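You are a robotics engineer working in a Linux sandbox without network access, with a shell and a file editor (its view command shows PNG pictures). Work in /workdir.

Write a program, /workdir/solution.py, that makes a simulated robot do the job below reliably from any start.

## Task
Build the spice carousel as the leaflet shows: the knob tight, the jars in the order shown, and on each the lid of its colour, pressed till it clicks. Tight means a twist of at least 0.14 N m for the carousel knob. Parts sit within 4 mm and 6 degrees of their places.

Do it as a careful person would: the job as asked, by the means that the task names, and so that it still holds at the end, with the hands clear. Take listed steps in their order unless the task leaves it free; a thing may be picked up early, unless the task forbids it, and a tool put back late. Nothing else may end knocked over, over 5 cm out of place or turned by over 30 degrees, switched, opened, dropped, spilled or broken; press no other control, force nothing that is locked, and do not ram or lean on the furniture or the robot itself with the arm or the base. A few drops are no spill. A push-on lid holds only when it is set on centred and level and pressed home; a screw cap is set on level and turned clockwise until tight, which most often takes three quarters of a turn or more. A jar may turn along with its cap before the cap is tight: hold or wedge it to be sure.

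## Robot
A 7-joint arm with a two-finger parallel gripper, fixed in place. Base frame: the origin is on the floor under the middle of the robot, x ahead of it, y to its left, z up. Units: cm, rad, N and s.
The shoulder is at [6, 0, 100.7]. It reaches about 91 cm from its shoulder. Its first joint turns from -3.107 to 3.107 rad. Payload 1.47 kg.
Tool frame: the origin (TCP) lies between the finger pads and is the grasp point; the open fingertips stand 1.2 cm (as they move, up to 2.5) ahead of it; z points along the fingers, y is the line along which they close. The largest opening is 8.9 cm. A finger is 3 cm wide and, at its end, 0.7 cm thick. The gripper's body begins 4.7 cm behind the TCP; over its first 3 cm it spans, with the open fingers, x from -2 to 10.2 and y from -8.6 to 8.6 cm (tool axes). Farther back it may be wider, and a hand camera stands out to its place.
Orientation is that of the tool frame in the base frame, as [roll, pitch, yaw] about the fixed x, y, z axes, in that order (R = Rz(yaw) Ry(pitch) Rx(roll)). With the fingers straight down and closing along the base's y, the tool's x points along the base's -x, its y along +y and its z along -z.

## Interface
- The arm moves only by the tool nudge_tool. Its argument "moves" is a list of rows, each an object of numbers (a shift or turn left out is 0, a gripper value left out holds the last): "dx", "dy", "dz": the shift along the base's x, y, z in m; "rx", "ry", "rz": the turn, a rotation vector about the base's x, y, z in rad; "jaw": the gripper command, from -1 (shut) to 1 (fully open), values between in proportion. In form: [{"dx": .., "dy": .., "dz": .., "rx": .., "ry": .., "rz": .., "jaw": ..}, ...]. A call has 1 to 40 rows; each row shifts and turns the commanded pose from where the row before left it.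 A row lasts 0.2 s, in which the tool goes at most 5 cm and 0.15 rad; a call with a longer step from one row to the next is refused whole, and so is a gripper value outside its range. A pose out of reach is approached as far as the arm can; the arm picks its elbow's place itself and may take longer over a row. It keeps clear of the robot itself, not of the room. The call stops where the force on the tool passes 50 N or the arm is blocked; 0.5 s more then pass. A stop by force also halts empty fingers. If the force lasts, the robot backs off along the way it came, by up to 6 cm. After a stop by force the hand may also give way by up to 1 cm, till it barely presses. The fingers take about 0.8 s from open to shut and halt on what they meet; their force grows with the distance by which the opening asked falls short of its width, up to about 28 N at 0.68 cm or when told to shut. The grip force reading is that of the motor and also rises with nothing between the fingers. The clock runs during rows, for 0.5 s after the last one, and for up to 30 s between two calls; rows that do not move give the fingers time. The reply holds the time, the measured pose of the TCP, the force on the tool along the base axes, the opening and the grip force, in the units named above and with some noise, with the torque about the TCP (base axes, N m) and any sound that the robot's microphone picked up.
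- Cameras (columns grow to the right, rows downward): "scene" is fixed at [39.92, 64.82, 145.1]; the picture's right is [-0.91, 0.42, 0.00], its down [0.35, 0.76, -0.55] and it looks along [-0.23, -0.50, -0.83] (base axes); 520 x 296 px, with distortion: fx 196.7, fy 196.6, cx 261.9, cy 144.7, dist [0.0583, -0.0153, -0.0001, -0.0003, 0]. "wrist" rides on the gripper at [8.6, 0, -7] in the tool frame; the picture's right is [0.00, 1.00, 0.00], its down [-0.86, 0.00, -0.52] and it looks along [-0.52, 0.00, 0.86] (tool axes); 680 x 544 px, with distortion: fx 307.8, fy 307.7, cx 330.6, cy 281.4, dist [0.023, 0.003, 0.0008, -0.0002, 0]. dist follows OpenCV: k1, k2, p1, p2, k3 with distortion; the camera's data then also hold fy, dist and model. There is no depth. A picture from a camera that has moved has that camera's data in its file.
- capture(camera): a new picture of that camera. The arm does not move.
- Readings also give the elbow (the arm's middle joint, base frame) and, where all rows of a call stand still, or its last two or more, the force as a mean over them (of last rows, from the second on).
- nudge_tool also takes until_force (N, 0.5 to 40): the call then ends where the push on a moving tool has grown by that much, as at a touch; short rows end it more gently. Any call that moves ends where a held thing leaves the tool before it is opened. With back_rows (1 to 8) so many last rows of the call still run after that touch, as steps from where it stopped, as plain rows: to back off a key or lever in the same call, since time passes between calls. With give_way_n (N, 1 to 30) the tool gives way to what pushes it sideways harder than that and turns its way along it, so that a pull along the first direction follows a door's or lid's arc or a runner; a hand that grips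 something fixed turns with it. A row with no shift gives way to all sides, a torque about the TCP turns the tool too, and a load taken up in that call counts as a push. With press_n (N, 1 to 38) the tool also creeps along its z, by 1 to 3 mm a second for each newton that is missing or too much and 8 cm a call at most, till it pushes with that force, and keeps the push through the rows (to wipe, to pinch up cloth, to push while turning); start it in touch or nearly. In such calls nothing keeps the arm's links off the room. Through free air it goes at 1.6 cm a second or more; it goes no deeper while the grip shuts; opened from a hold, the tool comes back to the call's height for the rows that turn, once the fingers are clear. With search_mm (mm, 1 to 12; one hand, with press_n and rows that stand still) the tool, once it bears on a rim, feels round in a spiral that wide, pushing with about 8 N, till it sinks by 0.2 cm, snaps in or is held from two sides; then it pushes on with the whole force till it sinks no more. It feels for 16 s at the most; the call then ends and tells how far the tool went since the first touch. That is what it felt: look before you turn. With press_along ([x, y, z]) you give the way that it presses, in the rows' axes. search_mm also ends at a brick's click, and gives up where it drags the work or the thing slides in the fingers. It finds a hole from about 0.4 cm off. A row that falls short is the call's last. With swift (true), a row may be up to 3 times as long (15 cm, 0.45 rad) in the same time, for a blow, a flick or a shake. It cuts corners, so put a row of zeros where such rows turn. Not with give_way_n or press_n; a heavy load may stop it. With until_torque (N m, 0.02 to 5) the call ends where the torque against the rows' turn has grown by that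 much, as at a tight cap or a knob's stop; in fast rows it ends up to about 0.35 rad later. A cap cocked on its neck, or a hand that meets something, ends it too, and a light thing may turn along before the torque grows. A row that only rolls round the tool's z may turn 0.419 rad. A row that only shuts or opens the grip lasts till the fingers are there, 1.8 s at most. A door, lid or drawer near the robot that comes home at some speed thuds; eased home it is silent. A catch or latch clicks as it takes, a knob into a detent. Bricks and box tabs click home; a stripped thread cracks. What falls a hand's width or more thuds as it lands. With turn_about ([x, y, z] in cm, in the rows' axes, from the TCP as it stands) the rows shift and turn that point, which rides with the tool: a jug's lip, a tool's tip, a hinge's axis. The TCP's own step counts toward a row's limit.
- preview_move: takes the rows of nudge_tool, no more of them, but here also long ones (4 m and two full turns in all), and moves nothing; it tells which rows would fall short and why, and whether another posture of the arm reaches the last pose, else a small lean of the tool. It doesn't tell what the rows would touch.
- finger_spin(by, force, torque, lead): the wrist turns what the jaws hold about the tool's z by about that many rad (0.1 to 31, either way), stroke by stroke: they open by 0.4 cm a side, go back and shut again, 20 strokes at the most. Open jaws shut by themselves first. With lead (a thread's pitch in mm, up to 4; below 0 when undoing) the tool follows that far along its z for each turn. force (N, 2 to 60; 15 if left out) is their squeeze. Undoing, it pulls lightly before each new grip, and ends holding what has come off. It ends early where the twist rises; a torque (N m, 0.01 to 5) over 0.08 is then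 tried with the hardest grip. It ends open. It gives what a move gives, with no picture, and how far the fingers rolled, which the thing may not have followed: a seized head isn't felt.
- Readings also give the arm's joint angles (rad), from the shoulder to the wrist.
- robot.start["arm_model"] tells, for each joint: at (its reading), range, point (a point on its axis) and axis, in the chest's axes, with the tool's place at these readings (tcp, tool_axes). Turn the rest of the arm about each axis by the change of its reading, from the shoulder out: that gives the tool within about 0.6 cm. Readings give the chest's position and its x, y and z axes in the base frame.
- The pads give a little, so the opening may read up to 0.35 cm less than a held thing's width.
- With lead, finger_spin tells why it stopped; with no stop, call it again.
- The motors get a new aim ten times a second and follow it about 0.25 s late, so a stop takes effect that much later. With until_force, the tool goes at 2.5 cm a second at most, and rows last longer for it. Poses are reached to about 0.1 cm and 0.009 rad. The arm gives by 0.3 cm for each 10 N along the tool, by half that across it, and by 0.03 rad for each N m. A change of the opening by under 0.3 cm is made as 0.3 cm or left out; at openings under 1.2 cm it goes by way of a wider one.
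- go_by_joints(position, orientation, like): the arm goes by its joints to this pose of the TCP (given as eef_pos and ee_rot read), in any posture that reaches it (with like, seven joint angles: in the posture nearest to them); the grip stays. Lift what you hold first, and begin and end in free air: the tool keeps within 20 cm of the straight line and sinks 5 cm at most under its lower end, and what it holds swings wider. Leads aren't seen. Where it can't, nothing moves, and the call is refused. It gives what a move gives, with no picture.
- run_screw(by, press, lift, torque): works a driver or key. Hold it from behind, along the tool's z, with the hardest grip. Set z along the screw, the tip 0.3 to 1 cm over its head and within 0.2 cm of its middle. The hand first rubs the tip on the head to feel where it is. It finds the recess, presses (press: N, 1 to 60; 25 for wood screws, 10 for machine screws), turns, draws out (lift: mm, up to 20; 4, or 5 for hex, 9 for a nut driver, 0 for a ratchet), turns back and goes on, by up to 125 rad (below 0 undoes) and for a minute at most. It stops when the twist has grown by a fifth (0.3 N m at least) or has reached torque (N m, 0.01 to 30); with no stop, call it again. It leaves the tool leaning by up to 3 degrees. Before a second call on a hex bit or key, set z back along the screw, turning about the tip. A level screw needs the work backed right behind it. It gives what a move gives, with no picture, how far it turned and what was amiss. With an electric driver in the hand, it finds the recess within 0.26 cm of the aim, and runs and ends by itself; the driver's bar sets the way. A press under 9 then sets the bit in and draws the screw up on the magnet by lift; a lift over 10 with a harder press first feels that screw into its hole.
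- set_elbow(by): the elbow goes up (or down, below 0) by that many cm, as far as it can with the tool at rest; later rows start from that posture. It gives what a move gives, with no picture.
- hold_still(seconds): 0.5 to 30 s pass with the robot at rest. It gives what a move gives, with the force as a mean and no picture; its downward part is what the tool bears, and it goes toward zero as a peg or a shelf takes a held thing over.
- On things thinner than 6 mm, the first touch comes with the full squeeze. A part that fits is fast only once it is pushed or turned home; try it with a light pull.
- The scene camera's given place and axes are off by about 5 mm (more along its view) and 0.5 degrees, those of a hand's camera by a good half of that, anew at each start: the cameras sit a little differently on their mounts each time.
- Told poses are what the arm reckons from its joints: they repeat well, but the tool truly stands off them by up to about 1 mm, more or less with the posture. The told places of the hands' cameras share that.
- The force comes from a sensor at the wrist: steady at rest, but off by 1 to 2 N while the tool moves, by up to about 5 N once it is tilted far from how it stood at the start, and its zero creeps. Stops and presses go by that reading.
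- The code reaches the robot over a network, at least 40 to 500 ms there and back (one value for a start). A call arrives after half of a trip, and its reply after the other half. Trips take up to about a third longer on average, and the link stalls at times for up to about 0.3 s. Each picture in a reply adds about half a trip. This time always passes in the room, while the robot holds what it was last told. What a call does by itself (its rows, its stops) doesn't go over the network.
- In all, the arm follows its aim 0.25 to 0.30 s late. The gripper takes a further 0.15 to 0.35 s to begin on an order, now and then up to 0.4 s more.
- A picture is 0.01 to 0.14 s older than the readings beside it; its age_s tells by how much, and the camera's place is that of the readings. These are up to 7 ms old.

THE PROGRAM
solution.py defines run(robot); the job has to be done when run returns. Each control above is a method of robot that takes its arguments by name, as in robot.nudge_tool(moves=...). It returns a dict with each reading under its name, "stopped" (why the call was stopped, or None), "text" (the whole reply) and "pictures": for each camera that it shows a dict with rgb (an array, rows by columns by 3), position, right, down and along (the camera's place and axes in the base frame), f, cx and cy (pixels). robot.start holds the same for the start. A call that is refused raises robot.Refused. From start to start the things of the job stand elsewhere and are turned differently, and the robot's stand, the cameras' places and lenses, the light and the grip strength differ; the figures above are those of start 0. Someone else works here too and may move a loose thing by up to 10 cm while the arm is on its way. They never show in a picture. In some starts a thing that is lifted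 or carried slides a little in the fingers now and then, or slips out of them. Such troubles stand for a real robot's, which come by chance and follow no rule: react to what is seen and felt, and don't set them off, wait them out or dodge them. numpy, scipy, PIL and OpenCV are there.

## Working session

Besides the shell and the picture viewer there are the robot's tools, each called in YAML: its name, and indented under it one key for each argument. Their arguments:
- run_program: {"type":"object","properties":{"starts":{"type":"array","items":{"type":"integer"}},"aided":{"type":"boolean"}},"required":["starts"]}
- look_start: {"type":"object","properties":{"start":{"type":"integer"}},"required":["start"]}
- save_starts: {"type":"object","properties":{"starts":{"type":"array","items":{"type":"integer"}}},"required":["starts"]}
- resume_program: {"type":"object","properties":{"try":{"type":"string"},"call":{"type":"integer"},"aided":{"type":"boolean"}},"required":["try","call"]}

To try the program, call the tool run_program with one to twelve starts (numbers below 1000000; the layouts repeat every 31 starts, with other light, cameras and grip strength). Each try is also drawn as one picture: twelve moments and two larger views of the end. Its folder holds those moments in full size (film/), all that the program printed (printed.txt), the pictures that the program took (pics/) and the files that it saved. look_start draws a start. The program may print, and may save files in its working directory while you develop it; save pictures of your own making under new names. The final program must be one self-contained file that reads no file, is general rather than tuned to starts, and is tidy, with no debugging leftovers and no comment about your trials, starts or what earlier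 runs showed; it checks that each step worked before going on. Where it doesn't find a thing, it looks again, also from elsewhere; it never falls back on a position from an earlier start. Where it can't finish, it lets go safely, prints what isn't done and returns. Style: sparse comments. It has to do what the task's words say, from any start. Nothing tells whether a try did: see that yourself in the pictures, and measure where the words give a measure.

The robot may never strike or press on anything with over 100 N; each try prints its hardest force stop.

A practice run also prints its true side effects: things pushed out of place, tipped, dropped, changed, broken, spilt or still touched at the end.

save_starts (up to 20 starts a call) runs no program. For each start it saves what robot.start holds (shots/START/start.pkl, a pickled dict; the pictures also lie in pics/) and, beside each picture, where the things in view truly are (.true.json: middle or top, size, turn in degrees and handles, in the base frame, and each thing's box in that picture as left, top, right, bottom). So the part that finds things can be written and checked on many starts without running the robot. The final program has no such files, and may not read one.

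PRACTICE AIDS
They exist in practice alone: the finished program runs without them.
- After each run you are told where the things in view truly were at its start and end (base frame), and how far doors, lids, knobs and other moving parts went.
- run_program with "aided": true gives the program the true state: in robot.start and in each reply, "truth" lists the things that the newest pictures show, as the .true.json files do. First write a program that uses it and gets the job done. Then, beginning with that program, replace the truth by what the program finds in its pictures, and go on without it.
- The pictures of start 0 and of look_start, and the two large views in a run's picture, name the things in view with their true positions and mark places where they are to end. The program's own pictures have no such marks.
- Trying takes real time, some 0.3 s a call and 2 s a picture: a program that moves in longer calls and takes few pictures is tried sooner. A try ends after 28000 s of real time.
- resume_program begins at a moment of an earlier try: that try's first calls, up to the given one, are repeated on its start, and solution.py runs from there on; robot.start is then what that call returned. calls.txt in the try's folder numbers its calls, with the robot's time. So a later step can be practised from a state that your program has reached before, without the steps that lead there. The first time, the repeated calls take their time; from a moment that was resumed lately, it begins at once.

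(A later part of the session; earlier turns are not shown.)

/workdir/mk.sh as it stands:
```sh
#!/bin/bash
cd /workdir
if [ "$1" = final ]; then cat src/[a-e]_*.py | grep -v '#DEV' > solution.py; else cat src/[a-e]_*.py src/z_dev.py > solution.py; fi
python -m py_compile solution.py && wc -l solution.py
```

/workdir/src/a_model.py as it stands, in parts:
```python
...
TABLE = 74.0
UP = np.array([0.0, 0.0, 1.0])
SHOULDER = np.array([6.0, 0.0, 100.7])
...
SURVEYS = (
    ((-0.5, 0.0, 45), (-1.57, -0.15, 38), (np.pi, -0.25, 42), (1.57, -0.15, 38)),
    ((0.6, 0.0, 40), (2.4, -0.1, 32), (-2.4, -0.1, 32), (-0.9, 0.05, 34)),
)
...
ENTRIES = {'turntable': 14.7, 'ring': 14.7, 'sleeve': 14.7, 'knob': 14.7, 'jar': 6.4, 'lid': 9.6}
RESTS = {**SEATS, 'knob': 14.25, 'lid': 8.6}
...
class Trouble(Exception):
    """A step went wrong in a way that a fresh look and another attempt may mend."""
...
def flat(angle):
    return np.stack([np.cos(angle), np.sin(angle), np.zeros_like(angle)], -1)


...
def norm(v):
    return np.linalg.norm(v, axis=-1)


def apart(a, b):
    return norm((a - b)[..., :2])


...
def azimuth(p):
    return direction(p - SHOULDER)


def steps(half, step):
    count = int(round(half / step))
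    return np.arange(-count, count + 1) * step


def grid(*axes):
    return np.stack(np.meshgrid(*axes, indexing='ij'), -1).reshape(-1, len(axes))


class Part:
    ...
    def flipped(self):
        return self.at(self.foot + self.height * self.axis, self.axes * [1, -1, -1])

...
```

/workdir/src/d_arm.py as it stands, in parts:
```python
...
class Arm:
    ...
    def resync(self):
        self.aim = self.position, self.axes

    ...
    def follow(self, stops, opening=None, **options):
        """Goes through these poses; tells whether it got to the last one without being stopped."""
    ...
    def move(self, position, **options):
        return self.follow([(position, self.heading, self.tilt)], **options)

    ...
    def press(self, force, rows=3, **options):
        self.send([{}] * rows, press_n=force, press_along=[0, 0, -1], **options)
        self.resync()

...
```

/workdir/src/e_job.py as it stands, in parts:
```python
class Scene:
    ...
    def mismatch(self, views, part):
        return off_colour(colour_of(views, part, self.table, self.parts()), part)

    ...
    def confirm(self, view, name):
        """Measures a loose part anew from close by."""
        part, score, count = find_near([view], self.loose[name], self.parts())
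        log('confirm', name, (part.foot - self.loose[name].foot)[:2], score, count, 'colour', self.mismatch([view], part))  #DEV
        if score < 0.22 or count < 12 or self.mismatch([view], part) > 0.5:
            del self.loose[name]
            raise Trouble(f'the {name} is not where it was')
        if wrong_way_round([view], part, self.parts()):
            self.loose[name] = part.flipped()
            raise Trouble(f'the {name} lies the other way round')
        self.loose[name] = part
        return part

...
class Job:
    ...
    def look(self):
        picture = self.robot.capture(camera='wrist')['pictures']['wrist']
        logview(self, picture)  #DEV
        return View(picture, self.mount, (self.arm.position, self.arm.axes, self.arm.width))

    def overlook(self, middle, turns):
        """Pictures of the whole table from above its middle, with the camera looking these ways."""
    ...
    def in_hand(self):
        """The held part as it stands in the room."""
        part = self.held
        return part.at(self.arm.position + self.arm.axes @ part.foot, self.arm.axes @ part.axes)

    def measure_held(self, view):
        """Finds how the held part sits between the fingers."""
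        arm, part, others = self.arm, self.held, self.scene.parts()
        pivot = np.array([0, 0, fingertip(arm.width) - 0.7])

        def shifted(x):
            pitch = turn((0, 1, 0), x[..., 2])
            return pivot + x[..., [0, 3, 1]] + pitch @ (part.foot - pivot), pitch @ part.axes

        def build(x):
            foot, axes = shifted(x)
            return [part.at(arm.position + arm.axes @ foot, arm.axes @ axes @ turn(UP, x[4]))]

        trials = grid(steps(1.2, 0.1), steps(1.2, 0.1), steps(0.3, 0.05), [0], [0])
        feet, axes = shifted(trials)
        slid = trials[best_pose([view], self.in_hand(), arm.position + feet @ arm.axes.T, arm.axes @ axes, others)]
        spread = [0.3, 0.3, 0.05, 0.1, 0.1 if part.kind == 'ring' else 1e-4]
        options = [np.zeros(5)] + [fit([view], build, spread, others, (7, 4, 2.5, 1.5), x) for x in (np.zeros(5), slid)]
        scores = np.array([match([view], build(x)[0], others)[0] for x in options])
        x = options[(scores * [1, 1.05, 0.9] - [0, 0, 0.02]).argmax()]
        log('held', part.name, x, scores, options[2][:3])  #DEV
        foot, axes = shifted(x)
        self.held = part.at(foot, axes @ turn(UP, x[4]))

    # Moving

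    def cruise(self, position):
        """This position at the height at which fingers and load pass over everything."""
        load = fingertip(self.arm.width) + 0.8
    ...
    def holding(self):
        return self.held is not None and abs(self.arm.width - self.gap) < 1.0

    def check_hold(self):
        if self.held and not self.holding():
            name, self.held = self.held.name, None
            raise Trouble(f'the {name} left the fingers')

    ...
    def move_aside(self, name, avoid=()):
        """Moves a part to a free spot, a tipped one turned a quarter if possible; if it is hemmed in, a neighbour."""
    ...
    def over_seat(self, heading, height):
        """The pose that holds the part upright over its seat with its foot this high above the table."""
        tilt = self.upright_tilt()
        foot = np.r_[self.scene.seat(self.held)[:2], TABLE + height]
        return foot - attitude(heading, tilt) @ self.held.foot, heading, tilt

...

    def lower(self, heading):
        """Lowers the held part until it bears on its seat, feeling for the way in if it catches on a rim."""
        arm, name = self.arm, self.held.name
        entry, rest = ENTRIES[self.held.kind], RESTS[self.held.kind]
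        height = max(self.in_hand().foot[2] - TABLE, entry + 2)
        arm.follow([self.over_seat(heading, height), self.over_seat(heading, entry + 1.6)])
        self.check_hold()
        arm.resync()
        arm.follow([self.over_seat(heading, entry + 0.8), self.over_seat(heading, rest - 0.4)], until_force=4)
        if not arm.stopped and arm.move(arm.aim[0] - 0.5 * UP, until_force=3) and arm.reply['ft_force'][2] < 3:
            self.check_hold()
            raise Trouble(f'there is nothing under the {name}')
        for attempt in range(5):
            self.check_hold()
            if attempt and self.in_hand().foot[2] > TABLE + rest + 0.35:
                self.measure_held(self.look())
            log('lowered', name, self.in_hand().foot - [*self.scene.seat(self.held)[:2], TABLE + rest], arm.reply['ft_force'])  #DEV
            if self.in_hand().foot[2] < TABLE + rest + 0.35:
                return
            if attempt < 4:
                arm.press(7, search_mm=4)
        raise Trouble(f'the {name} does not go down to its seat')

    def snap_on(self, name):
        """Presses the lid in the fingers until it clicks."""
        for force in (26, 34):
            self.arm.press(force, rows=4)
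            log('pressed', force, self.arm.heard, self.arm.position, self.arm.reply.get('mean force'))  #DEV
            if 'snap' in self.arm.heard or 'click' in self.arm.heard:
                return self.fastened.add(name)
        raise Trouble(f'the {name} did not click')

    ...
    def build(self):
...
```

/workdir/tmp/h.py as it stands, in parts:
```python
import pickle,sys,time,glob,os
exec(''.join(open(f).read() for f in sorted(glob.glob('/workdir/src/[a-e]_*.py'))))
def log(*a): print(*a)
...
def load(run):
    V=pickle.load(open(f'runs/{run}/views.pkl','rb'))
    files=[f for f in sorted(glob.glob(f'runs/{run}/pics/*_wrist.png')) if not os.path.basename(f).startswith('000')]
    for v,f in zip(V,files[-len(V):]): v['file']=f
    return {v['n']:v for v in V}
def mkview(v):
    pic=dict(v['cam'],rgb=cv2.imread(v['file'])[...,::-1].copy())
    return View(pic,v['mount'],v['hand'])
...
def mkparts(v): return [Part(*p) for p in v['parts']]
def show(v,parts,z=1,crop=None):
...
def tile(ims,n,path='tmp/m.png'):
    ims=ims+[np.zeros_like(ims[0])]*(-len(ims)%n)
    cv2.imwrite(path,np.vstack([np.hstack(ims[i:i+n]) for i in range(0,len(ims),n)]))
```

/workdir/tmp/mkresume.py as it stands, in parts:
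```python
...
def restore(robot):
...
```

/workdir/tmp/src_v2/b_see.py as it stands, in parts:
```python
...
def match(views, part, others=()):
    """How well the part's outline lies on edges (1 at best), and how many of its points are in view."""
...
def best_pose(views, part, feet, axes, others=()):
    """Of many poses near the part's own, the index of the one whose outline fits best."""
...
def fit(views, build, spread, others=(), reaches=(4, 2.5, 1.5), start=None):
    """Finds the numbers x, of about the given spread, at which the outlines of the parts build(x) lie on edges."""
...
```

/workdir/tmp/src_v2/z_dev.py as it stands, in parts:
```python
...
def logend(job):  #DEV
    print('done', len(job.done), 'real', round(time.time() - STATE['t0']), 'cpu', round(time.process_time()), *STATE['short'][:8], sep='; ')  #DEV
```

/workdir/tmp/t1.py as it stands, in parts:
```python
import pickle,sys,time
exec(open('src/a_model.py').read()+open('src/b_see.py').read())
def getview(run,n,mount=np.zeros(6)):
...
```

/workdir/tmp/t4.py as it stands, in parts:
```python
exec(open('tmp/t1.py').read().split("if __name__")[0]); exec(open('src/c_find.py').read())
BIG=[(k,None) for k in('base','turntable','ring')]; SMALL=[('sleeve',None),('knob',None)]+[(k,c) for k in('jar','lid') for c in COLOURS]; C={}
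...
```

```bash
cd /workdir; grep -v '^[0-9]*   \.' runs/019_start32/log.txt | awk '($1>=60 && $1<=80) || ($1>=200 && $1<=220)' | cut -c1-200; echo;  grep -v '^[0-9]*   \.' runs/019_start10/log.txt | awk '($1>=42 && $1<=60)' | cut -c1-200; grep -h untwist runs/019*/log.txt
```

```text
61 carousel [28.98 51.72] moved [0.01 0.06] -0.00 score 0.65 379
61 seated sleeve [-0.02  0.1 ] 0.47 97 colour 0.30
61 plan knob 0.03 tilt 0.00 -2.98 -3.12 0.02 0.01
63 confirm knob [-0.16  0.1 ] 0.73 51 colour 0.03
65 confirm knob [-0.65 -0.62] 0.16 63 colour 0.57
65 TROUBLE knob the knob is not where it was
66 elbow -13.51 [ 12.09 -15.9  125.11]
67 elbow after [  3.49 -12.   127.8 ] t: 188.6
75 seated knob [ 0.06 -0.26] 0.15 223 colour 0.03
75 carousel [28.98 51.77] moved [-0.    0.05] 0.00 score 0.70 1880
75   option knob [24.31 23.46 75.8 ] [-0.73  0.68 -0.  ] 0.35 303 0.05
75   option knob [24.14 23.41 75.8 ] [1.   0.09 0.  ] 0.32 344 0.05
75   option knob [24.3  23.44 75.8 ] [-0.73  0.68 -0.  ] 0.35 303 0.05
75   option knob [24.27 23.63 75.6 ] [0. 0. 1.] 0.56 237 0.05
75   option knob [24.4  22.99 75.6 ] [ 0.  0. -1.] 0.20 463 0.06
75   option knob [24.15 23.4  75.8 ] [0.99 0.14 0.  ] 0.33 341 0.05
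75   option knob [24.29 23.44 75.8 ] [-0.73  0.68 -0.  ] 0.35 303 0.05
75   option knob [24.15 23.35 75.8 ] [0.98 0.21 0.  ] 0.33 341 0.05
75   option knob [24.27 23.63 75.6 ] [0. 0. 1.] 0.56 237 0.05
75   option knob [24.41 22.99 75.6 ] [ 0.  0. -1.] 0.21 463 0.06
75   option knob [24.17 22.79 75.8 ] [ 0.19  0.98 -0.  ] 0.27 277 0.06
75   option knob [23.82 22.56 75.8 ] [ 0.46  0.89 -0.  ] 0.23 276 0.05
75   option knob [23.77 22.59 75.8 ] [ 0.51  0.86 -0.  ] 0.23 275 0.05
75   option knob [23.9 22.9 75.6] [0. 0. 1.] 0.26 238 0.07
75 stock 13 of 13 orange jar[14.5 56.7] red jar[ 9.8 81.8] blue jar[ 5.8 67.5] yellow jar[19.6 34.4] black jar[ 0.9 61.6] green jar[ 1.  47.6] orange lid[27.5 29.7] red lid[30.2 20.8] yellow lid[45.1 
75 plan knob 0.09 tilt 0.00 2.49 2.38 0.05 0.02
77 confirm knob [-0.09  0.04] 0.79 51 colour 0.03
79 confirm knob [-0.01 -0.03] 0.62 63 colour 0.04
201 carousel [28.97 51.92] moved [-0.    0.01] 0.01 score 0.52 272
201 seated red lid [ 0.02 -0.01] 0.67 57 colour 0.03
201 plan black lid 0.17 tilt 0.10 -1.91 -1.37 0.02 0.11
203 confirm black lid [-0.09 -0.03] 0.59 57 colour 0.05
205 confirm black lid [ 0.02 -0.04] 0.75 56 colour 0.82
205 TROUBLE black lid the black lid is not where it was
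214 seated black lid [ 0.27 -0.44] 0.31 216 colour 0.51
214 carousel [28.99 51.89] moved [ 0.02 -0.02] 0.00 score 0.53 1340
214   option black lid [38.86 30.95 76.1 ] [-0.96  0.28  0.  ] 0.26 225 0.12
214   option black lid [38.85 30.94 76.1 ] [-0.96  0.28  0.  ] 0.26 225 0.12
214   option black lid [38.87 30.99 76.1 ] [ 0.96 -0.27  0.  ] 0.25 226 0.11
214   option black lid [39.81 30.31 74.85] [0. 0. 1.] 0.66 227 0.08
214   option black lid [38.87 31.05 76.1 ] [-0.89  0.47  0.  ] 0.25 226 0.12
214   option black lid [38.88 30.97 76.1 ] [ 0.96 -0.26  0.  ] 0.25 225 0.12
214   option black lid [38.86 31.05 76.1 ] [-0.89  0.46 -0.  ] 0.25 225 0.11
214   option black lid [39.81 30.31 74.85] [0. 0. 1.] 0.66 227 0.08
214   option black lid [48.11 14.73 76.1 ] [ 0.55  0.83 -0.  ] 0.28 132 0.43
214   option black lid [48.02 14.78 76.1 ] [-0.55 -0.83  0.  ] 0.28 131 0.43
214   option black lid [47.83 14.91 76.1 ] [-0.55 -0.84 -0.  ] 0.26 138 0.45
214   option black lid [45.89 13.69 74.85] [0. 0. 1.] 0.25 128 0.35
214 stock 5 of 5 orange lid[27.5 29.7] yellow lid[45.1 25.8] blue lid[39.9 17.7] green lid[31.9 37.1] black lid[39.8 30.3]
214 plan black lid 0.18 tilt -0.15 2.28 1.77 0.02 0.12
216 confirm black lid [-0.09 -0.01] 0.61 57 colour 0.15
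218 confirm black lid [-0.1  -0.01] 0.67 57 colour 0.22
220 grip black lid 4.15 -0.15

42 elbow after [ 14.12   3.49 129.1 ] t: 100.1
44 confirm sleeve [ 0.16 -0.11] 0.47 106 colour 0.32
46 confirm sleeve [-0.01  0.06] 0.58 106 colour 0.61
46 TROUBLE sleeve the sleeve is not where it was
55 seated sleeve [-0.08  0.09] 0.10 392 colour 0.30
55 carousel [62.33  4.8 ] moved [ 0.04 -0.02] -0.00 score 0.62 2024
55   option sleeve [38.69 -3.68 76.3 ] [0. 0. 1.] 0.51 424 0.37
55   option sleeve [38.69 -3.69 76.3 ] [0. 0. 1.] 0.51 424 0.37
55 stock 14 of 14 red jar[48.5 22.9] orange jar[48.8 12.8] blue jar[39.8 22.4] green jar[40.3 35.8] yellow jar[46.6  5. ] black jar[47.9 32.6] orange lid[38.9  7.2] yellow lid[ 53.9 -29.4] knob[ 50.2 
55 plan sleeve 0.53 tilt 0.20 -2.90 -3.10 0.00 0.47
55 untwist [ 1.36  0.24 -1.56  1.58  0.11  1.52  1.33]
59 confirm sleeve [ 0.21 -0.06] 0.48 106 colour 0.26
55 untwist [ 1.36  0.24 -1.56  1.58  0.11  1.52  1.33]
```

```bash
cd /workdir; cat > tmp/t12.py <<'EOF'
exec(open('tmp/h.py').read())
ims=[]
for run,n in (('019_start22',193),('019_start22',197),('019_start22',229),('019_start32',205)):
    V=load(run); v=V[n]; view=mkview(v); P=mkparts(v)
    c=P[-1].middle if v['held'] else [p for p in P if p.name=='black lid'][0].middle
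    ims+= [show(view,[],2,(c,240)),show(view,P,2,(c,240))]
tile(ims,4)
EOF
python tmp/t12.py
```

```text
(no output)
```

View /workdir/tmp/m.png

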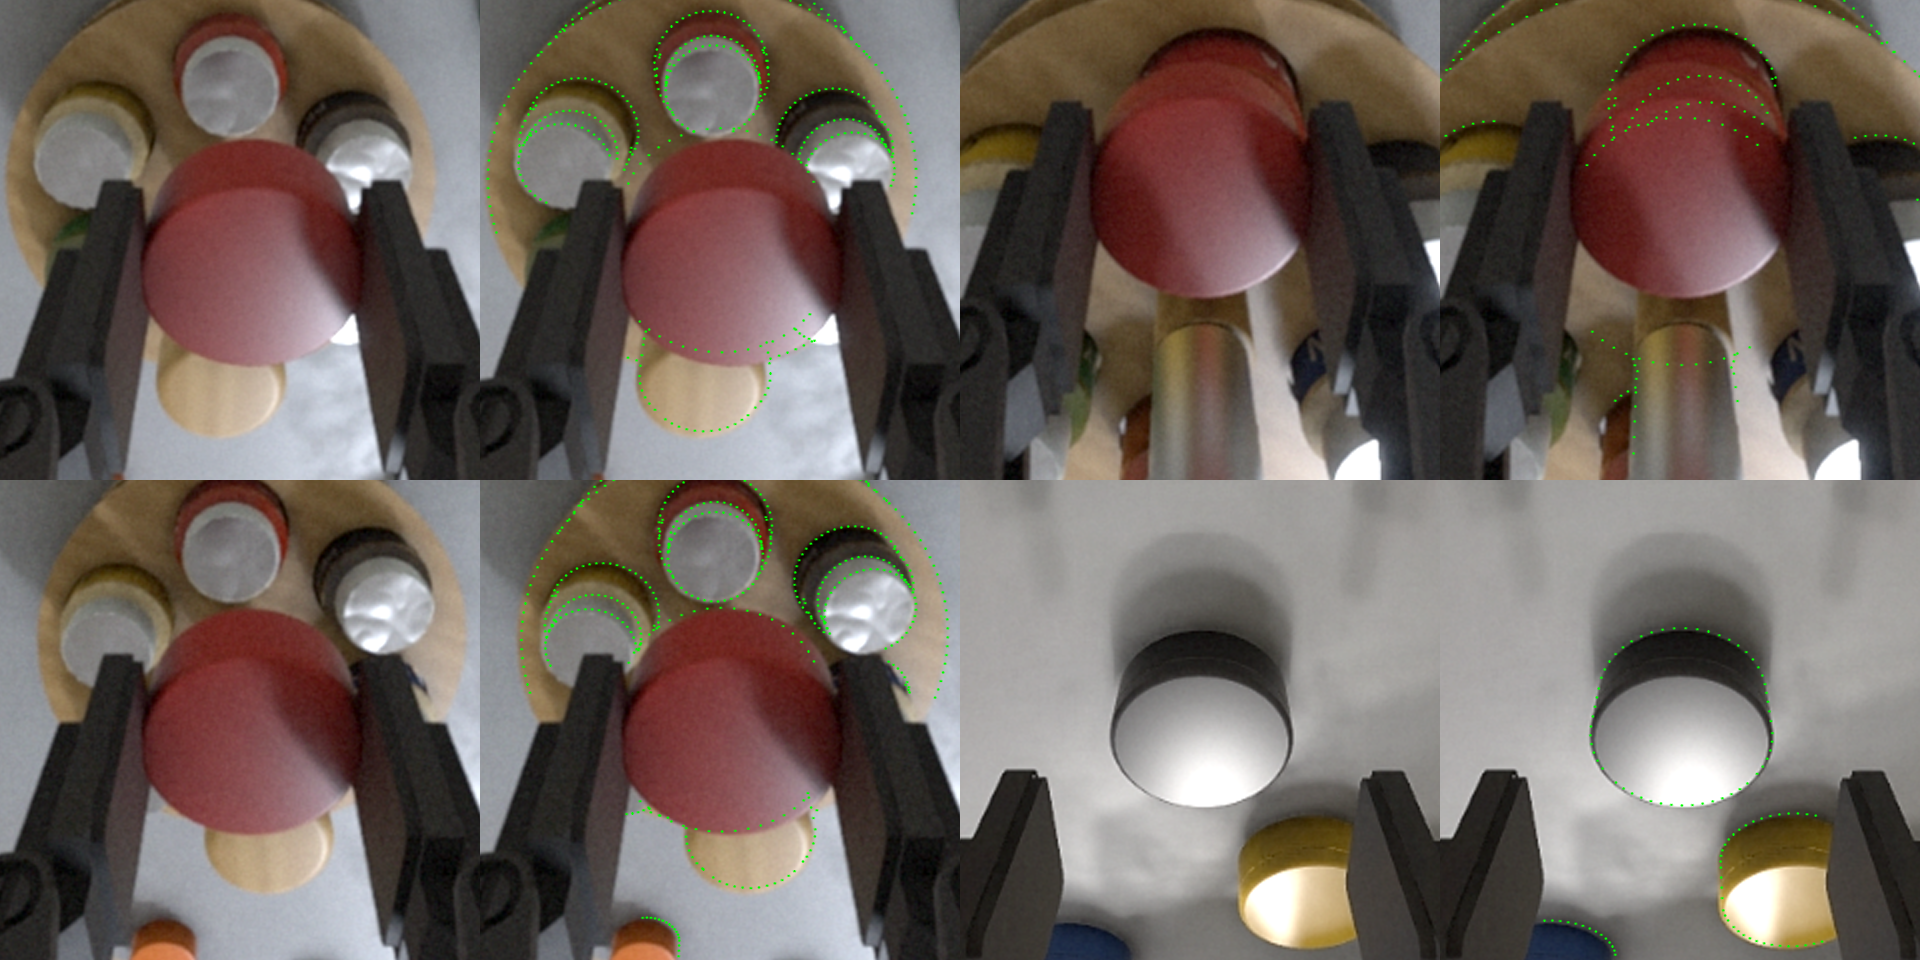

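```bash
cd /workdir; cat > tmp/ed.py <<'EOF'
def sub(path, old, new):
    s=open(path).read()
    assert s.count(old)==1, (path, old, s.count(old))
    open(path,'w').write(s.replace(old,new))
A,B,C,D,E=('/workdir/src/'+n for n in ('a_model.py','b_see.py','c_find.py','d_arm.py','e_job.py'))
EOF
python - <<'EOF'
exec(open('tmp/ed.py').read())
s=open(E).read()
i=s.index("        trials = grid(steps(1.2, 0.1), steps(1.2, 0.1), steps(0.3, 0.05), [0], [0])"); j=s.index("        foot, axes = shifted(x)\n        self.held")
s=s[:i]+'''        spread, options = [0.3, 0.3, 0.05, 0.1, 0.1 if part.kind == 'ring' else 1e-4], [np.zeros(5)]
        for along in steps(1.2, 0.3):
            trials = grid(along + steps(0.1, 0.1), steps(1.2, 0.1), steps(0.3, 0.05), steps(0.15, 0.15), [0])
            feet, axes = shifted(trials)
            best = best_pose([view], self.in_hand(), arm.position + feet @ arm.axes.T, arm.axes @ axes, others)
            options.append(fit([view], build, spread, others, start=trials[best]))
        x = max(options, key=lambda x: match([view], build(x)[0], others)[0] - 0.08 * norm(x[:3] * [1, 1, 3]))
        log('held', part.name, x, match([view], build(x)[0], others), match([view], self.in_hand(), others)[0])  #DEV
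'''+s[j:]
open(E,'w').write(s)
sub(E,"if score < 0.22 or count < 12 or self.mismatch([view], part) > 0.5:","if score < (0.22 if self.mismatch([view], part) < 0.5 else 0.4) or count < 12:")
EOF
cat > tmp/t13.py <<'EOF'
exec(open('tmp/h.py').read())
import types
for run in sys.argv[1:]:
    V=load(run); print(run)
    for n,v in V.items():
        if not v['held']: continue
        view=mkview(v); P=mkparts(v)
        job=Job.__new__(Job); job.arm=types.SimpleNamespace(position=v['hand'][0],axes=v['hand'][1],width=v['hand'][2])
        job.held=Part(*v['held']); job.scene=types.SimpleNamespace(parts=lambda: P[:-1])
        t=time.time(); print(n,end=' '); job.measure_held(view)
    print(time.time()-t)
EOF
python tmp/t13.py 019_start22 019_start32 019_start7 | sed 's/np.float64//; s/\([0-9]\.[0-9][0-9]\)[0-9]*/\1/g'
```

```text
019_start22
20 held red lid [-0.06 -0.1   0.01  0.13  0.  ] ((0.66), 34) 0.17
41 held turntable [ 0.12 -0.03  0.    0.06 -0.  ] ((0.69), 151) 0.27
56 held ring [ 0.05 -0.11  0.    0.07  0.  ] ((0.65), 328) 0.38
71 held sleeve [-0.01  0.08  0.02  0.14  0.  ] ((0.62), 64) 0.25
87 held knob [ 0.08 -0.17  0.    0.09 -0.  ] ((0.53), 47) 0.35
108 held red jar [-0.12  0.1   0.01  0.17  0.  ] ((0.54), 106) 0.22
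122 held black jar [-0.    0.07  0.01  0.18  0.  ] ((0.53), 109) 0.19
137 held blue jar [-0.07 -0.05  0.01  0.1   0.  ] ((0.53), 100) 0.24
151 held orange jar [-0.1  -0.12  0.01  0.16  0.  ] ((0.60), 100) 0.21
165 held green jar [-0.11 -0.1   0.    0.1   0.  ] ((0.61), 108) 0.14
179 held yellow jar [-0.11 -0.08  0.02  0.13  0.  ] ((0.63), 104) 0.22
193 held red lid [-0.08 -0.25 -0.    0.19 -0.  ] ((0.61), 35) 0.08
197 held red lid [ 0.54  0.99 -0.02  0.01  0.  ] ((0.63), 34) -0.03
199 held red lid [-0.01  0.01 -0.03  0.01 -0.  ] ((0.63), 36) 0.58
201 held red lid [-0.01  0.03 -0.02 -0.03 -0.  ] ((0.66), 34) 0.63
203 held red lid [-0.03 -0.06 -0.03 -0.   -0.  ] ((0.64), 36) 0.28
207 held red lid [-0.02  0.06 -0.02 -0.11  0.  ] ((0.89), 34) 0.44
229 held red lid [ 0.06 -0.13  0.01  0.19 -0.  ] ((0.63), 37) 0.24
258 held black lid [-0.04  0.03 -0.    0.04  0.  ] ((0.75), 36) 0.62
274 held blue lid [ 0.05  0.03 -0.   -0.    0.  ] ((0.87), 38) 0.40
290 held orange lid [ 0.   -0.15  0.01  0.07 -0.  ] ((0.84), 35) 0.22
306 held green lid [ 0.06 -0.12  0.01  0.02 -0.  ] ((0.69), 40) 0.44
323 held yellow lid [ 0.03 -0.14  0.    0.1  -0.  ] ((0.73), 35) 0.19
0.21
019_start32
20 held turntable [ 0.04 -0.1  -0.    0.1   0.  ] ((0.74), 150) 0.37
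24 held turntable [ 0.03 -0.    0.   -0.04  0.  ] ((0.76), 126) 0.58
37 held ring [ 0.07 -0.15 -0.   -0.09 -0.04] ((0.47), 322) 0.26
41 held ring [ 0.07  0.06 -0.03  0.09 -0.01] ((0.70), 300) 0.26
56 held sleeve [-0.11  0.01  0.02  0.15  0.  ] ((0.63), 69) 0.25
84 held knob [-0.06 -0.05  0.02  0.02  0.  ] ((0.56), 46) 0.13
106 held red jar [0.06 0.14 0.   0.1  0.  ] ((0.73), 64) 0.36
110 held red jar [-0.39  0.35  0.05 -0.03  0.  ] ((0.68), 78) 0.28
124 held black jar [-0.14 -0.05  0.01  0.    0.  ] ((0.60), 106) 0.25
138 held blue jar [ 0.08 -0.34  0.01  0.04 -0.  ] ((0.58), 102) 0.39
152 held orange jar [-0.07 -0.03  0.02  0.1   0.  ] ((0.61), 106) 0.27
166 held green jar [-0.09 -0.02  0.01  0.    0.  ] ((0.56), 106) 0.35
180 held yellow jar [-0.08 -0.06  0.02 -0.12  0.  ] ((0.61), 106) 0.24
194 held red lid [ 0.03 -0.11 -0.    0.05 -0.  ] ((0.76), 36) 0.26
223 held black lid [ 0.03 -0.13  0.01  0.01 -0.  ] ((0.88), 35) 0.37
239 held blue lid [0.05 0.   0.02 0.02 0.  ] ((0.65), 35) 0.48
255 held orange lid [ 0.01 -0.16  0.01  0.03  0.  ] ((0.77), 34) 0.09
271 held green lid [ 0.05 -0.03  0.   -0.01  0.  ] ((0.79), 36) 0.69
287 held yellow lid [ 0.09 -0.07  0.01 -0.02 -0.  ] ((0.83), 35) 0.66
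0.21
019_start7
30 held turntable [ 0.12 -0.01  0.    0.08  0.  ] ((0.71), 132) 0.19
34 held turntable [-0.07 -0.02 -0.    0.03  0.  ] ((0.73), 112) 0.30
49 held ring [ 0.11 -0.02  0.    0.19  0.02] ((0.29), 324) 0.11
63 held sleeve [-0.02 -0.03 -0.01  0.14  0.  ] ((0.70), 62) 0.27
77 held knob [ 0.05 -0.01  0.01  0.13  0.  ] ((0.59), 47) 0.26
98 held red jar [-0.11 -0.07  0.01  0.13  0.  ] ((0.56), 105) 0.19
112 held black jar [-0.14  0.02  0.02  0.04  0.  ] ((0.61), 106) 0.32
126 held blue jar [ 0.1  -0.32  0.    0.08 -0.  ] ((0.51), 97) 0.34
140 held orange jar [0.04 0.05 0.01 0.06 0.  ] ((0.47), 101) 0.27
155 held green jar [-0.14 -0.07  0.01  0.01  0.  ] ((0.56), 105) 0.22
169 held yellow jar [ 0.06 -0.34  0.    0.04 -0.  ] ((0.58), 104) 0.39
183 held red lid [-0.03  0.02  0.01  0.06  0.  ] ((0.77), 36) 0.51
199 held black lid [ 0.03 -0.13  0.01  0.1   0.  ] ((0.81), 36) 0.29
215 held blue lid [ 0.02 -0.12  0.01  0.06 -0.  ] ((0.82), 35) 0.33
232 held orange lid [ 0.01 -0.09  0.01  0.07  0.  ] ((0.82), 35) 0.39
248 held green lid [-0.03 -0.11  0.01  0.1  -0.  ] ((0.86), 35) 0.29
264 held yellow lid [ 0.02 -0.03  0.    0.06 -0.  ] ((0.72), 34) 0.54
0.19
```

```bash
cd /workdir; for r in runs/019*; do echo $r; grep -E 'lowered' $r/log.txt | python -c "
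import sys,re
for l in sys.stdin:
    v=[float(x) for x in re.findall(r'-?\d+\.\d*',l)]
    if v[2]>0.3 or abs(v[0])+abs(v[1])>0.3: print('  ',l.strip())
"; done; grep -h 'held.*jar' runs/019_start32/log.txt runs/019_start7/log.txt | cut -c1-70
```

```text
runs/019_start10
   37 lowered ring [0.05 0.01 7.82] [ 0.1 -0.1 -1. ]
runs/019_start16
   50 lowered turntable [ 0.12 -0.04  9.64] [ 1.5 -0.1 -1.7]
   52 lowered turntable [ 0.09 -0.04  1.67] [ 4.5  1.4 -0.3]
   53 lowered turntable [ 0.22 -0.22 -0.05] [-2.   0.   6.8]
   69 lowered ring [-0.07  0.05  5.63] [-0.9  0.7 -0.5]
runs/019_start22
   73 lowered sleeve [-0.08 -0.09  4.37] [-0.6 -0.6 -1.5]
   195 lowered red lid [0.02 0.02 2.17] [-0.5 -0.2  0.5]
   197 lowered red lid [-0.51  0.57  1.29] [1.2 2.4 7.3]
   199 lowered red lid [-0.89  0.56  1.19] [ 1.7 -1.2  7.6]
   201 lowered red lid [-0.81  0.71  1.2 ] [-2.1 -1.2  7.2]
   203 lowered red lid [-0.68  0.72  1.18] [-0.8 -0.7  6.8]
   308 lowered green lid [0.06 0.01 1.1 ] [-1.7 -0.3  0. ]
   309 lowered green lid [-0.3   0.29  0.05] [-1.  -1.8  6.9]
runs/019_start27
   51 lowered sleeve [-0.05 -0.06  4.48] [-0.3  0.2 -0.2]
   79 lowered knob [-0.09 -0.    0.5 ] [-0.5  0.9  1. ]
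runs/019_start32
   22 lowered turntable [-0.    0.08 11.77] [-0.3 -0.4 -0.8]
   24 lowered turntable [ 0.06 -0.04  3.81] [-0.6  0.1 -2.4]
   39 lowered ring [0.05 0.01 8.98] [-0.4  0.8  0.9]
   41 lowered ring [-0.2   0.12  1.02] [-0.3  0.6  0.2]
   86 lowered knob [-0.03  0.01  0.36] [-1.1  0.8 -0.4]
   108 lowered red jar [0.06 0.   0.87] [-0.8 -0.2 -1.1]
   110 lowered red jar [-0.1   0.55  0.27] [-1.7  0.7  3.5]
runs/019_start7
   32 lowered turntable [-0.02  0.04 11.65] [-0.9 -1.8 -1. ]
   34 lowered turntable [ 0.01 -0.06  3.74] [ 0.1 -0.9 -1.1]
   217 lowered blue lid [-0.09 -0.01  0.86] [-0.5 -0.5 -0.2]
   218 lowered blue lid [-0.18  0.29  0.03] [-1.6 -3.9  8.3]
106 held red jar [ 0.26 -0.14 -0.01  0.11 -0.  ] [0.36 0.73 0.64] [ 0.
110 held red jar [-0.4   0.35  0.05 -0.03  0.  ] [0.29 0.68 0.68] [-0.
124 held black jar [-0.14 -0.05  0.01  0.    0.  ] [0.25 0.61 0.61] [-
138 held blue jar [-0.09 -0.04  0.02  0.03  0.  ] [0.4  0.56 0.56] [-0
152 held orange jar [-0.07 -0.03  0.02  0.1   0.  ] [0.28 0.61 0.61] [
166 held green jar [-0.09 -0.02  0.01  0.    0.  ] [0.36 0.56 0.56] [-
180 held yellow jar [-0.08 -0.06  0.02 -0.12  0.  ] [0.25 0.62 0.62] [
98 held red jar [-0.11 -0.07  0.01  0.13  0.  ] [0.19 0.57 0.57] [-0.1
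112 held black jar [-0.14  0.02  0.02  0.04  0.  ] [0.32 0.62 0.62] [-
126 held blue jar [-0.21  0.16  0.02  0.08  0.  ] [0.35 0.5  0.5 ] [-0
140 held orange jar [0.02 0.06 0.01 0.07 0.  ] [0.27 0.47 0.3 ] [ 0.64
155 held green jar [-0.14 -0.07  0.01  0.02  0.  ] [0.23 0.56 0.56] [-
169 held yellow jar [-0.15  0.05  0.02  0.04  0.  ] [0.4  0.51 0.52] [
```

```bash
cd /workdir; python - <<'EOF'
exec(open('tmp/ed.py').read())
s=open(E).read()
i=s.index("        spread, options = [0.3, 0.3"); j=s.index("        foot, axes = shifted(x)\n        self.held")
s=s[:i]+'''        spread = [0.3, 0.3, 0.05, 0.1, 0.1 if part.kind == 'ring' else 1e-4]
        x = fit([view], build, spread, others, (7, 4, 2.5, 1.5))
        options = [(0.25, np.zeros(5)), (match([view], build(x)[0], others)[0], x)]
        for along in steps(1.2, 0.3):
            trials = grid(along + steps(0.1, 0.1), steps(1.2, 0.1), steps(0.3, 0.05), steps(0.15, 0.15), [0])
            feet, axes = shifted(trials)
            best = best_pose([view], self.in_hand(), arm.position + feet @ arm.axes.T, arm.axes @ axes, others)
            x = fit([view], build, spread, others, start=trials[best])
            options.append((0.82 * match([view], build(x)[0], others)[0], x))
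        x = max(options, key=lambda option: option[0] - 0.06 * norm(option[1][:3] * [1, 1, 3]))[1]
        log('held', part.name, x, match([view], build(x)[0], others)[0], options[1][0])  #DEV
'''+s[j:]
i=s.index("    def lower(self, heading):"); j=s.index("    def snap_on(")
s=s[:i]+'''    def descend(self, heading):
        """Lowers the held part over its seat until it bears on something."""
        arm, entry, rest = self.arm, ENTRIES[self.held.kind], RESTS[self.held.kind]
        height = max(self.in_hand().foot[2] - TABLE, entry + 2)
        arm.follow([self.over_seat(heading, height), self.over_seat(heading, entry + 1.6)])
        self.check_hold()
        arm.resync()
        arm.follow([self.over_seat(heading, entry + 0.8), self.over_seat(heading, rest - 0.4)], until_force=4)
        if not arm.stopped and arm.move(arm.aim[0] - 0.5 * UP, until_force=3) and arm.reply['ft_force'][2] < 3:
            self.check_hold()
            raise Trouble(f'there is nothing under the {self.held.name}')

    def lower(self, heading):
        """Brings the held part down to its seat, feeling for the way in or aiming anew if it catches."""
        name, kind, seat = self.held.name, self.held.kind, self.scene.seat(self.held)
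        low = TABLE + RESTS[kind] + 0.35
        for attempt in range(6):
            foot = self.in_hand().foot
            if attempt == 0 or (foot[2] > TABLE + ENTRIES[kind] - 0.3 and apart(foot, seat) > 0.25):
                self.descend(heading)
            else:
                self.arm.press(7, search_mm=4)
                if self.holding() and self.in_hand().foot[2] > low:
                    self.measure_held(self.look())
            self.check_hold()
            log('lowered', name, self.in_hand().foot - [*seat[:2], low - 0.35], self.arm.reply['ft_force'])  #DEV
            if self.in_hand().foot[2] < low:
                return
        raise Trouble(f'the {name} does not go down to its seat')

'''+s[j:]
open(E,'w').write(s)
EOF
python tmp/t13.py 019_start22 019_start32 019_start7 | sed 's/np.float64//; s/\([0-9]\.[0-9][0-9]\)[0-9]*/\1/g' | grep -E 'jar|ring|193|197'; cat runs/019_start27/calls.txt | sed -n 8,16p | cut -c1-150; grep -v '^[0-9]*   \.' runs/019_start27/log.txt | head -3 | cut -c1-400
```

```text
56 held ring [ 0.05 -0.11  0.    0.07  0.  ] 0.64 0.64
108 held red jar [-0.12  0.1   0.01  0.17  0.  ] 0.54 0.54
122 held black jar [-0.    0.08  0.01  0.18  0.  ] 0.53 0.53
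137 held blue jar [-0.07 -0.05  0.01  0.1   0.  ] 0.53 0.53
151 held orange jar [-0.1  -0.12  0.01  0.16  0.  ] 0.60 0.60
165 held green jar [-0.1 -0.1  0.   0.1  0. ] 0.61 0.61
179 held yellow jar [-0.1  -0.08  0.02  0.13  0.  ] 0.62 0.62
193 held red lid [-0.08 -0.25 -0.    0.19 -0.  ] 0.61 0.16
197 held red lid [ 0.54  0.99 -0.02  0.01  0.  ] 0.63 -0.06
37 held ring [ 0.07 -0.14 -0.   -0.09 -0.06] 0.68 0.68
41 held ring [ 0.07  0.06 -0.03  0.09 -0.01] 0.70 0.70
106 held red jar [ 0.26 -0.14 -0.01  0.11 -0.  ] 0.73 0.73
110 held red jar [-0.4   0.35  0.05 -0.03  0.  ] 0.68 0.68
124 held black jar [-0.14 -0.05  0.01  0.    0.  ] 0.60 0.60
138 held blue jar [-0.09 -0.04  0.02  0.03  0.  ] 0.55 0.55
152 held orange jar [-0.07 -0.03  0.02  0.1   0.  ] 0.61 0.61
166 held green jar [-0.09 -0.02  0.01  0.    0.  ] 0.56 0.56
180 held yellow jar [-0.08 -0.06  0.02 -0.12  0.  ] 0.61 0.61
49 held ring [ 0.12 -0.02  0.    0.19  0.02] 0.29 0.29
98 held red jar [-0.11 -0.07  0.01  0.13  0.  ] 0.56 0.56
112 held black jar [-0.14  0.02  0.02  0.04  0.  ] 0.61 0.61
126 held blue jar [-0.21  0.16  0.02  0.08  0.  ] 0.50 0.50
140 held orange jar [0.02 0.06 0.01 0.07 0.  ] 0.46 0.46
155 held green jar [-0.14 -0.07  0.01  0.02  0.  ] 0.56 0.56
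169 held yellow jar [-0.15  0.05  0.02  0.04  0.  ] 0.51 0.51
8 12.4 s capture
9 16.2 s nudge_tool
10 16.5 s capture
11 20.4 s nudge_tool
12 20.7 s capture
13 35.3 s set_elbow
14 40.4 s nudge_tool
15 40.6 s capture
16 45.4 s nudge_tool
11 stock 16 of 16 ring[69.5 -4.2] turntable[71.5 37.6] orange jar[56.2 21.2] green jar[46.7 42.2] red jar[58.4 27.9] yellow jar[44.7 29.4] black jar[56.7 44.5] blue jar[47.6 20.6] red lid[48.3  6.3] orange lid[ 53.5 -14.9] blue lid[ 73.6 -18.2] yellow lid[46.7 -3.7] knob[78.1 21.1] green lid[54.7  1.8] black lid[54.6 -6.1] sleeve[54.7  8.7]
11 mount [-0.02  0.22  0.46  0.01 -0.   -0.01] ['red', 'black', 'blue', 'orange', 'green', 'yellow'] 74.60 47.00
11 plan turntable 0.54 tilt -0.65 -2.62 -2.37 0.01 0.51
```

```bash
cd /workdir; cat > tmp/b_tip.py <<'EOF'
def run(robot):
    job=restore(robot); sc=job.scene; job.home=np.r_[(SHOULDER + 40 * flat(azimuth(sc.table.origin)))[:2], TABLE + 40]
    sc.confirm=lambda view,name: sc.loose[name]
    sc.neighbours_stayed=lambda *a: True
    job.measure_held=lambda v: None
    try:
        for name,n in (('knob',2),('sleeve',1),('yellow lid',2),('orange lid',1),('red lid',2),('green lid',2),('yellow jar',2)):
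            sc.loose[name]=sc.loose[name].flipped()
            for i in range(n):
                job.move_aside(name)
            sc.loose[name]=sc.loose[name].flipped()
    except Trouble as t:
        log('TROUBLE',t)
    job.held=None
    log('expected', [(p.name,p.middle,p.axis) for p in sc.loose.values() if not p.upright])
    for turns in SURVEYS: job.overlook(sc.table.origin,turns)
    logend(job)
EOF
./mk.sh; python - <<'EOF'
import pickle
print([v['n'] for v in pickle.load(open('/workdir/runs/019_start27/views.pkl','rb'))][:8])
EOF
python tmp/mkresume.py 019_start27 14 tmp/b_tip.py
```

```text
1684 solution.py
[3, 5, 7, 9, 11, 14, 16, 21]
```

resume_program:
  try: "019_start27"
  call: 12

```text
start 27: the program ran to its end; ended at 81 s after 27 calls; force stops 0; side effects: none; picture: runs/020_start27/film.png
truly, at the start (base frame, cm): carousel base middle [66.8, 17.0, 81.3], turned -90.0 degrees; bamboo turntable middle [71.4, 37.5, 76.0], turned -180.0 degrees; bamboo jar ring middle [69.5, -4.2, 75.5], turned -86.0 degrees; steel sleeve middle [54.7, 8.8, 76.3], turned 55.0 degrees; red spice jar middle [58.3, 27.9, 77.5], turned -2.0 degrees; yellow spice jar middle [44.7, 29.3, 77.5], turned -46.0 degrees; green spice jar middle [46.7, 42.1, 77.5], turned -98.0 degrees; orange spice jar middle [56.2, 21.2, 77.5], turned 5.0 degrees; blue spice jar middle [47.6, 20.5, 77.5], turned 142.0 degrees; black spice jar middle [56.6, 44.5, 77.5], turned 50.0 degrees; carousel knob middle [78.0, 21.2, 75.6], turned 69.0 degrees; red jar lid middle [48.3, 6.3, 74.8], turned 2.0 degrees; yellow jar lid middle [46.7, -3.6, 74.8], turned -110.0 degrees; green jar lid middle [54.7, 1.8, 74.8], turned -91.0 degrees; orange jar lid middle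 [53.6, -14.8, 74.8], turned -126.0 degrees; blue jar lid middle [73.6, -18.1, 74.8], turned 87.0 degrees
truly, at the end (base frame, cm): carousel base middle [66.8, 17.0, 81.3], turned -90.0 degrees; bamboo turntable middle [71.4, 37.5, 76.0], turned -180.0 degrees; bamboo jar ring middle [69.5, -4.2, 75.5], turned -86.0 degrees; steel sleeve middle [54.7, 8.8, 76.3], turned 55.0 degrees; red spice jar middle [58.3, 27.9, 77.5], turned -2.0 degrees; yellow spice jar middle [44.7, 29.3, 77.5], turned -46.0 degrees; green spice jar middle [46.7, 42.1, 77.5], turned -98.0 degrees; orange spice jar middle [56.2, 21.2, 77.5], turned 5.0 degrees; blue spice jar middle [47.6, 20.5, 77.5], turned 142.0 degrees; black spice jar middle [56.6, 44.5, 77.5], turned 50.0 degrees; carousel knob middle [74.4, 27.3, 75.6], turned -8.0 degrees; red jar lid middle [48.3, 6.3, 74.8], turned 2.0 degrees; yellow jar lid middle [46.7, -3.6, 74.8], turned -110.0 degrees; green jar lid middle [54.7, 1.8, 74.8], turned -91.0 degrees; orange jar lid middle [53.6, -14.8, 74.8], turned -126.0 degrees; blue jar lid middle [73.6, -18.1, 74.8], turned 87.0 degrees
done; 0; real; 27; cpu; 2; 8 TROUBLE there is no room to set the knob down
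```

```bash
cd /workdir; cut -c1-220 runs/020_start27/log.txt | head -20
```

```text
0   . 20.70 [ 57.59   7.19 111.97] e 0 F [-0.5 -0.3  0.6] w 8.88 q [ 1.27  0.54 -1.5   1.4   0.4   1.61  1.16] {'taken': ''}
0 move aside knob [-0. -0. -1.] 0.12 0.45 0.50
0 elbow 10.84 [ 15.49  13.11 125.7 ]
1   . 22.50 [ 57.64   7.2  112.03] e [0.05 0.01 0.06] F [-0.9  0.   0.1] w 8.88 q [ 1.07  0.28 -1.04  1.41  0.09  1.55  1.36] {'out of reach, approached as fa': 'row 1'}
1 elbow after [ 15.09   7.   128.21] t: 22.5
eef_pos: [57.64, 7.2, 112.03]
ee_rot: [-3.14, -0.153, -1.318]
ft_force: [-0.9, 0.0, 0.1]
ft_torque: [-0.02, -0.13, 0.02]
width: 8.88
grip_forc
2   . 25.50 [77.55 20.45 92.25] e [ 0.03 -0.11  0.05] F [-0.3 -0.1  0.8] w 5.21 q [ 0.67  0.89 -0.77  1.18  1.    1.02  2.12] 
4   . 30.90 [77.51 20.68 81.95] e [-0.01  0.12 -0.08] F [-0.5  0.   0.2] w 5.21 q [ 0.67  1.02 -0.7   1.25  1.11  0.85  2.01] 
6   . 34.20 [77.56 20.59 77.09] e [0.04 0.03 0.06] F [-0.6  0.   0.4] w 5.21 q [ 0.63  1.09 -0.64  1.23  1.16  0.79  1.97] 
7   . 36.50 [77.56 20.54 77.04] e [ 0.04 -0.02  0.01] F [-0.5  0.   0.4] w 3.56 q [ 0.63  1.09 -0.64  1.23  1.16  0.79  1.97] 
7 grip knob 3.56 0.45
8   . 37.70 [77.5  20.54 78.57] e [-0.02 -0.02  0.04] F [-0.1  0.3  0.3] w 3.56 q [ 0.64  1.06 -0.65  1.24  1.14  0.81  1.98] 
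8 TROUBLE there is no room to set the knob down
8 expected []
8 elbow 8.94 [ 30.09  13.99 111.3 ]
```

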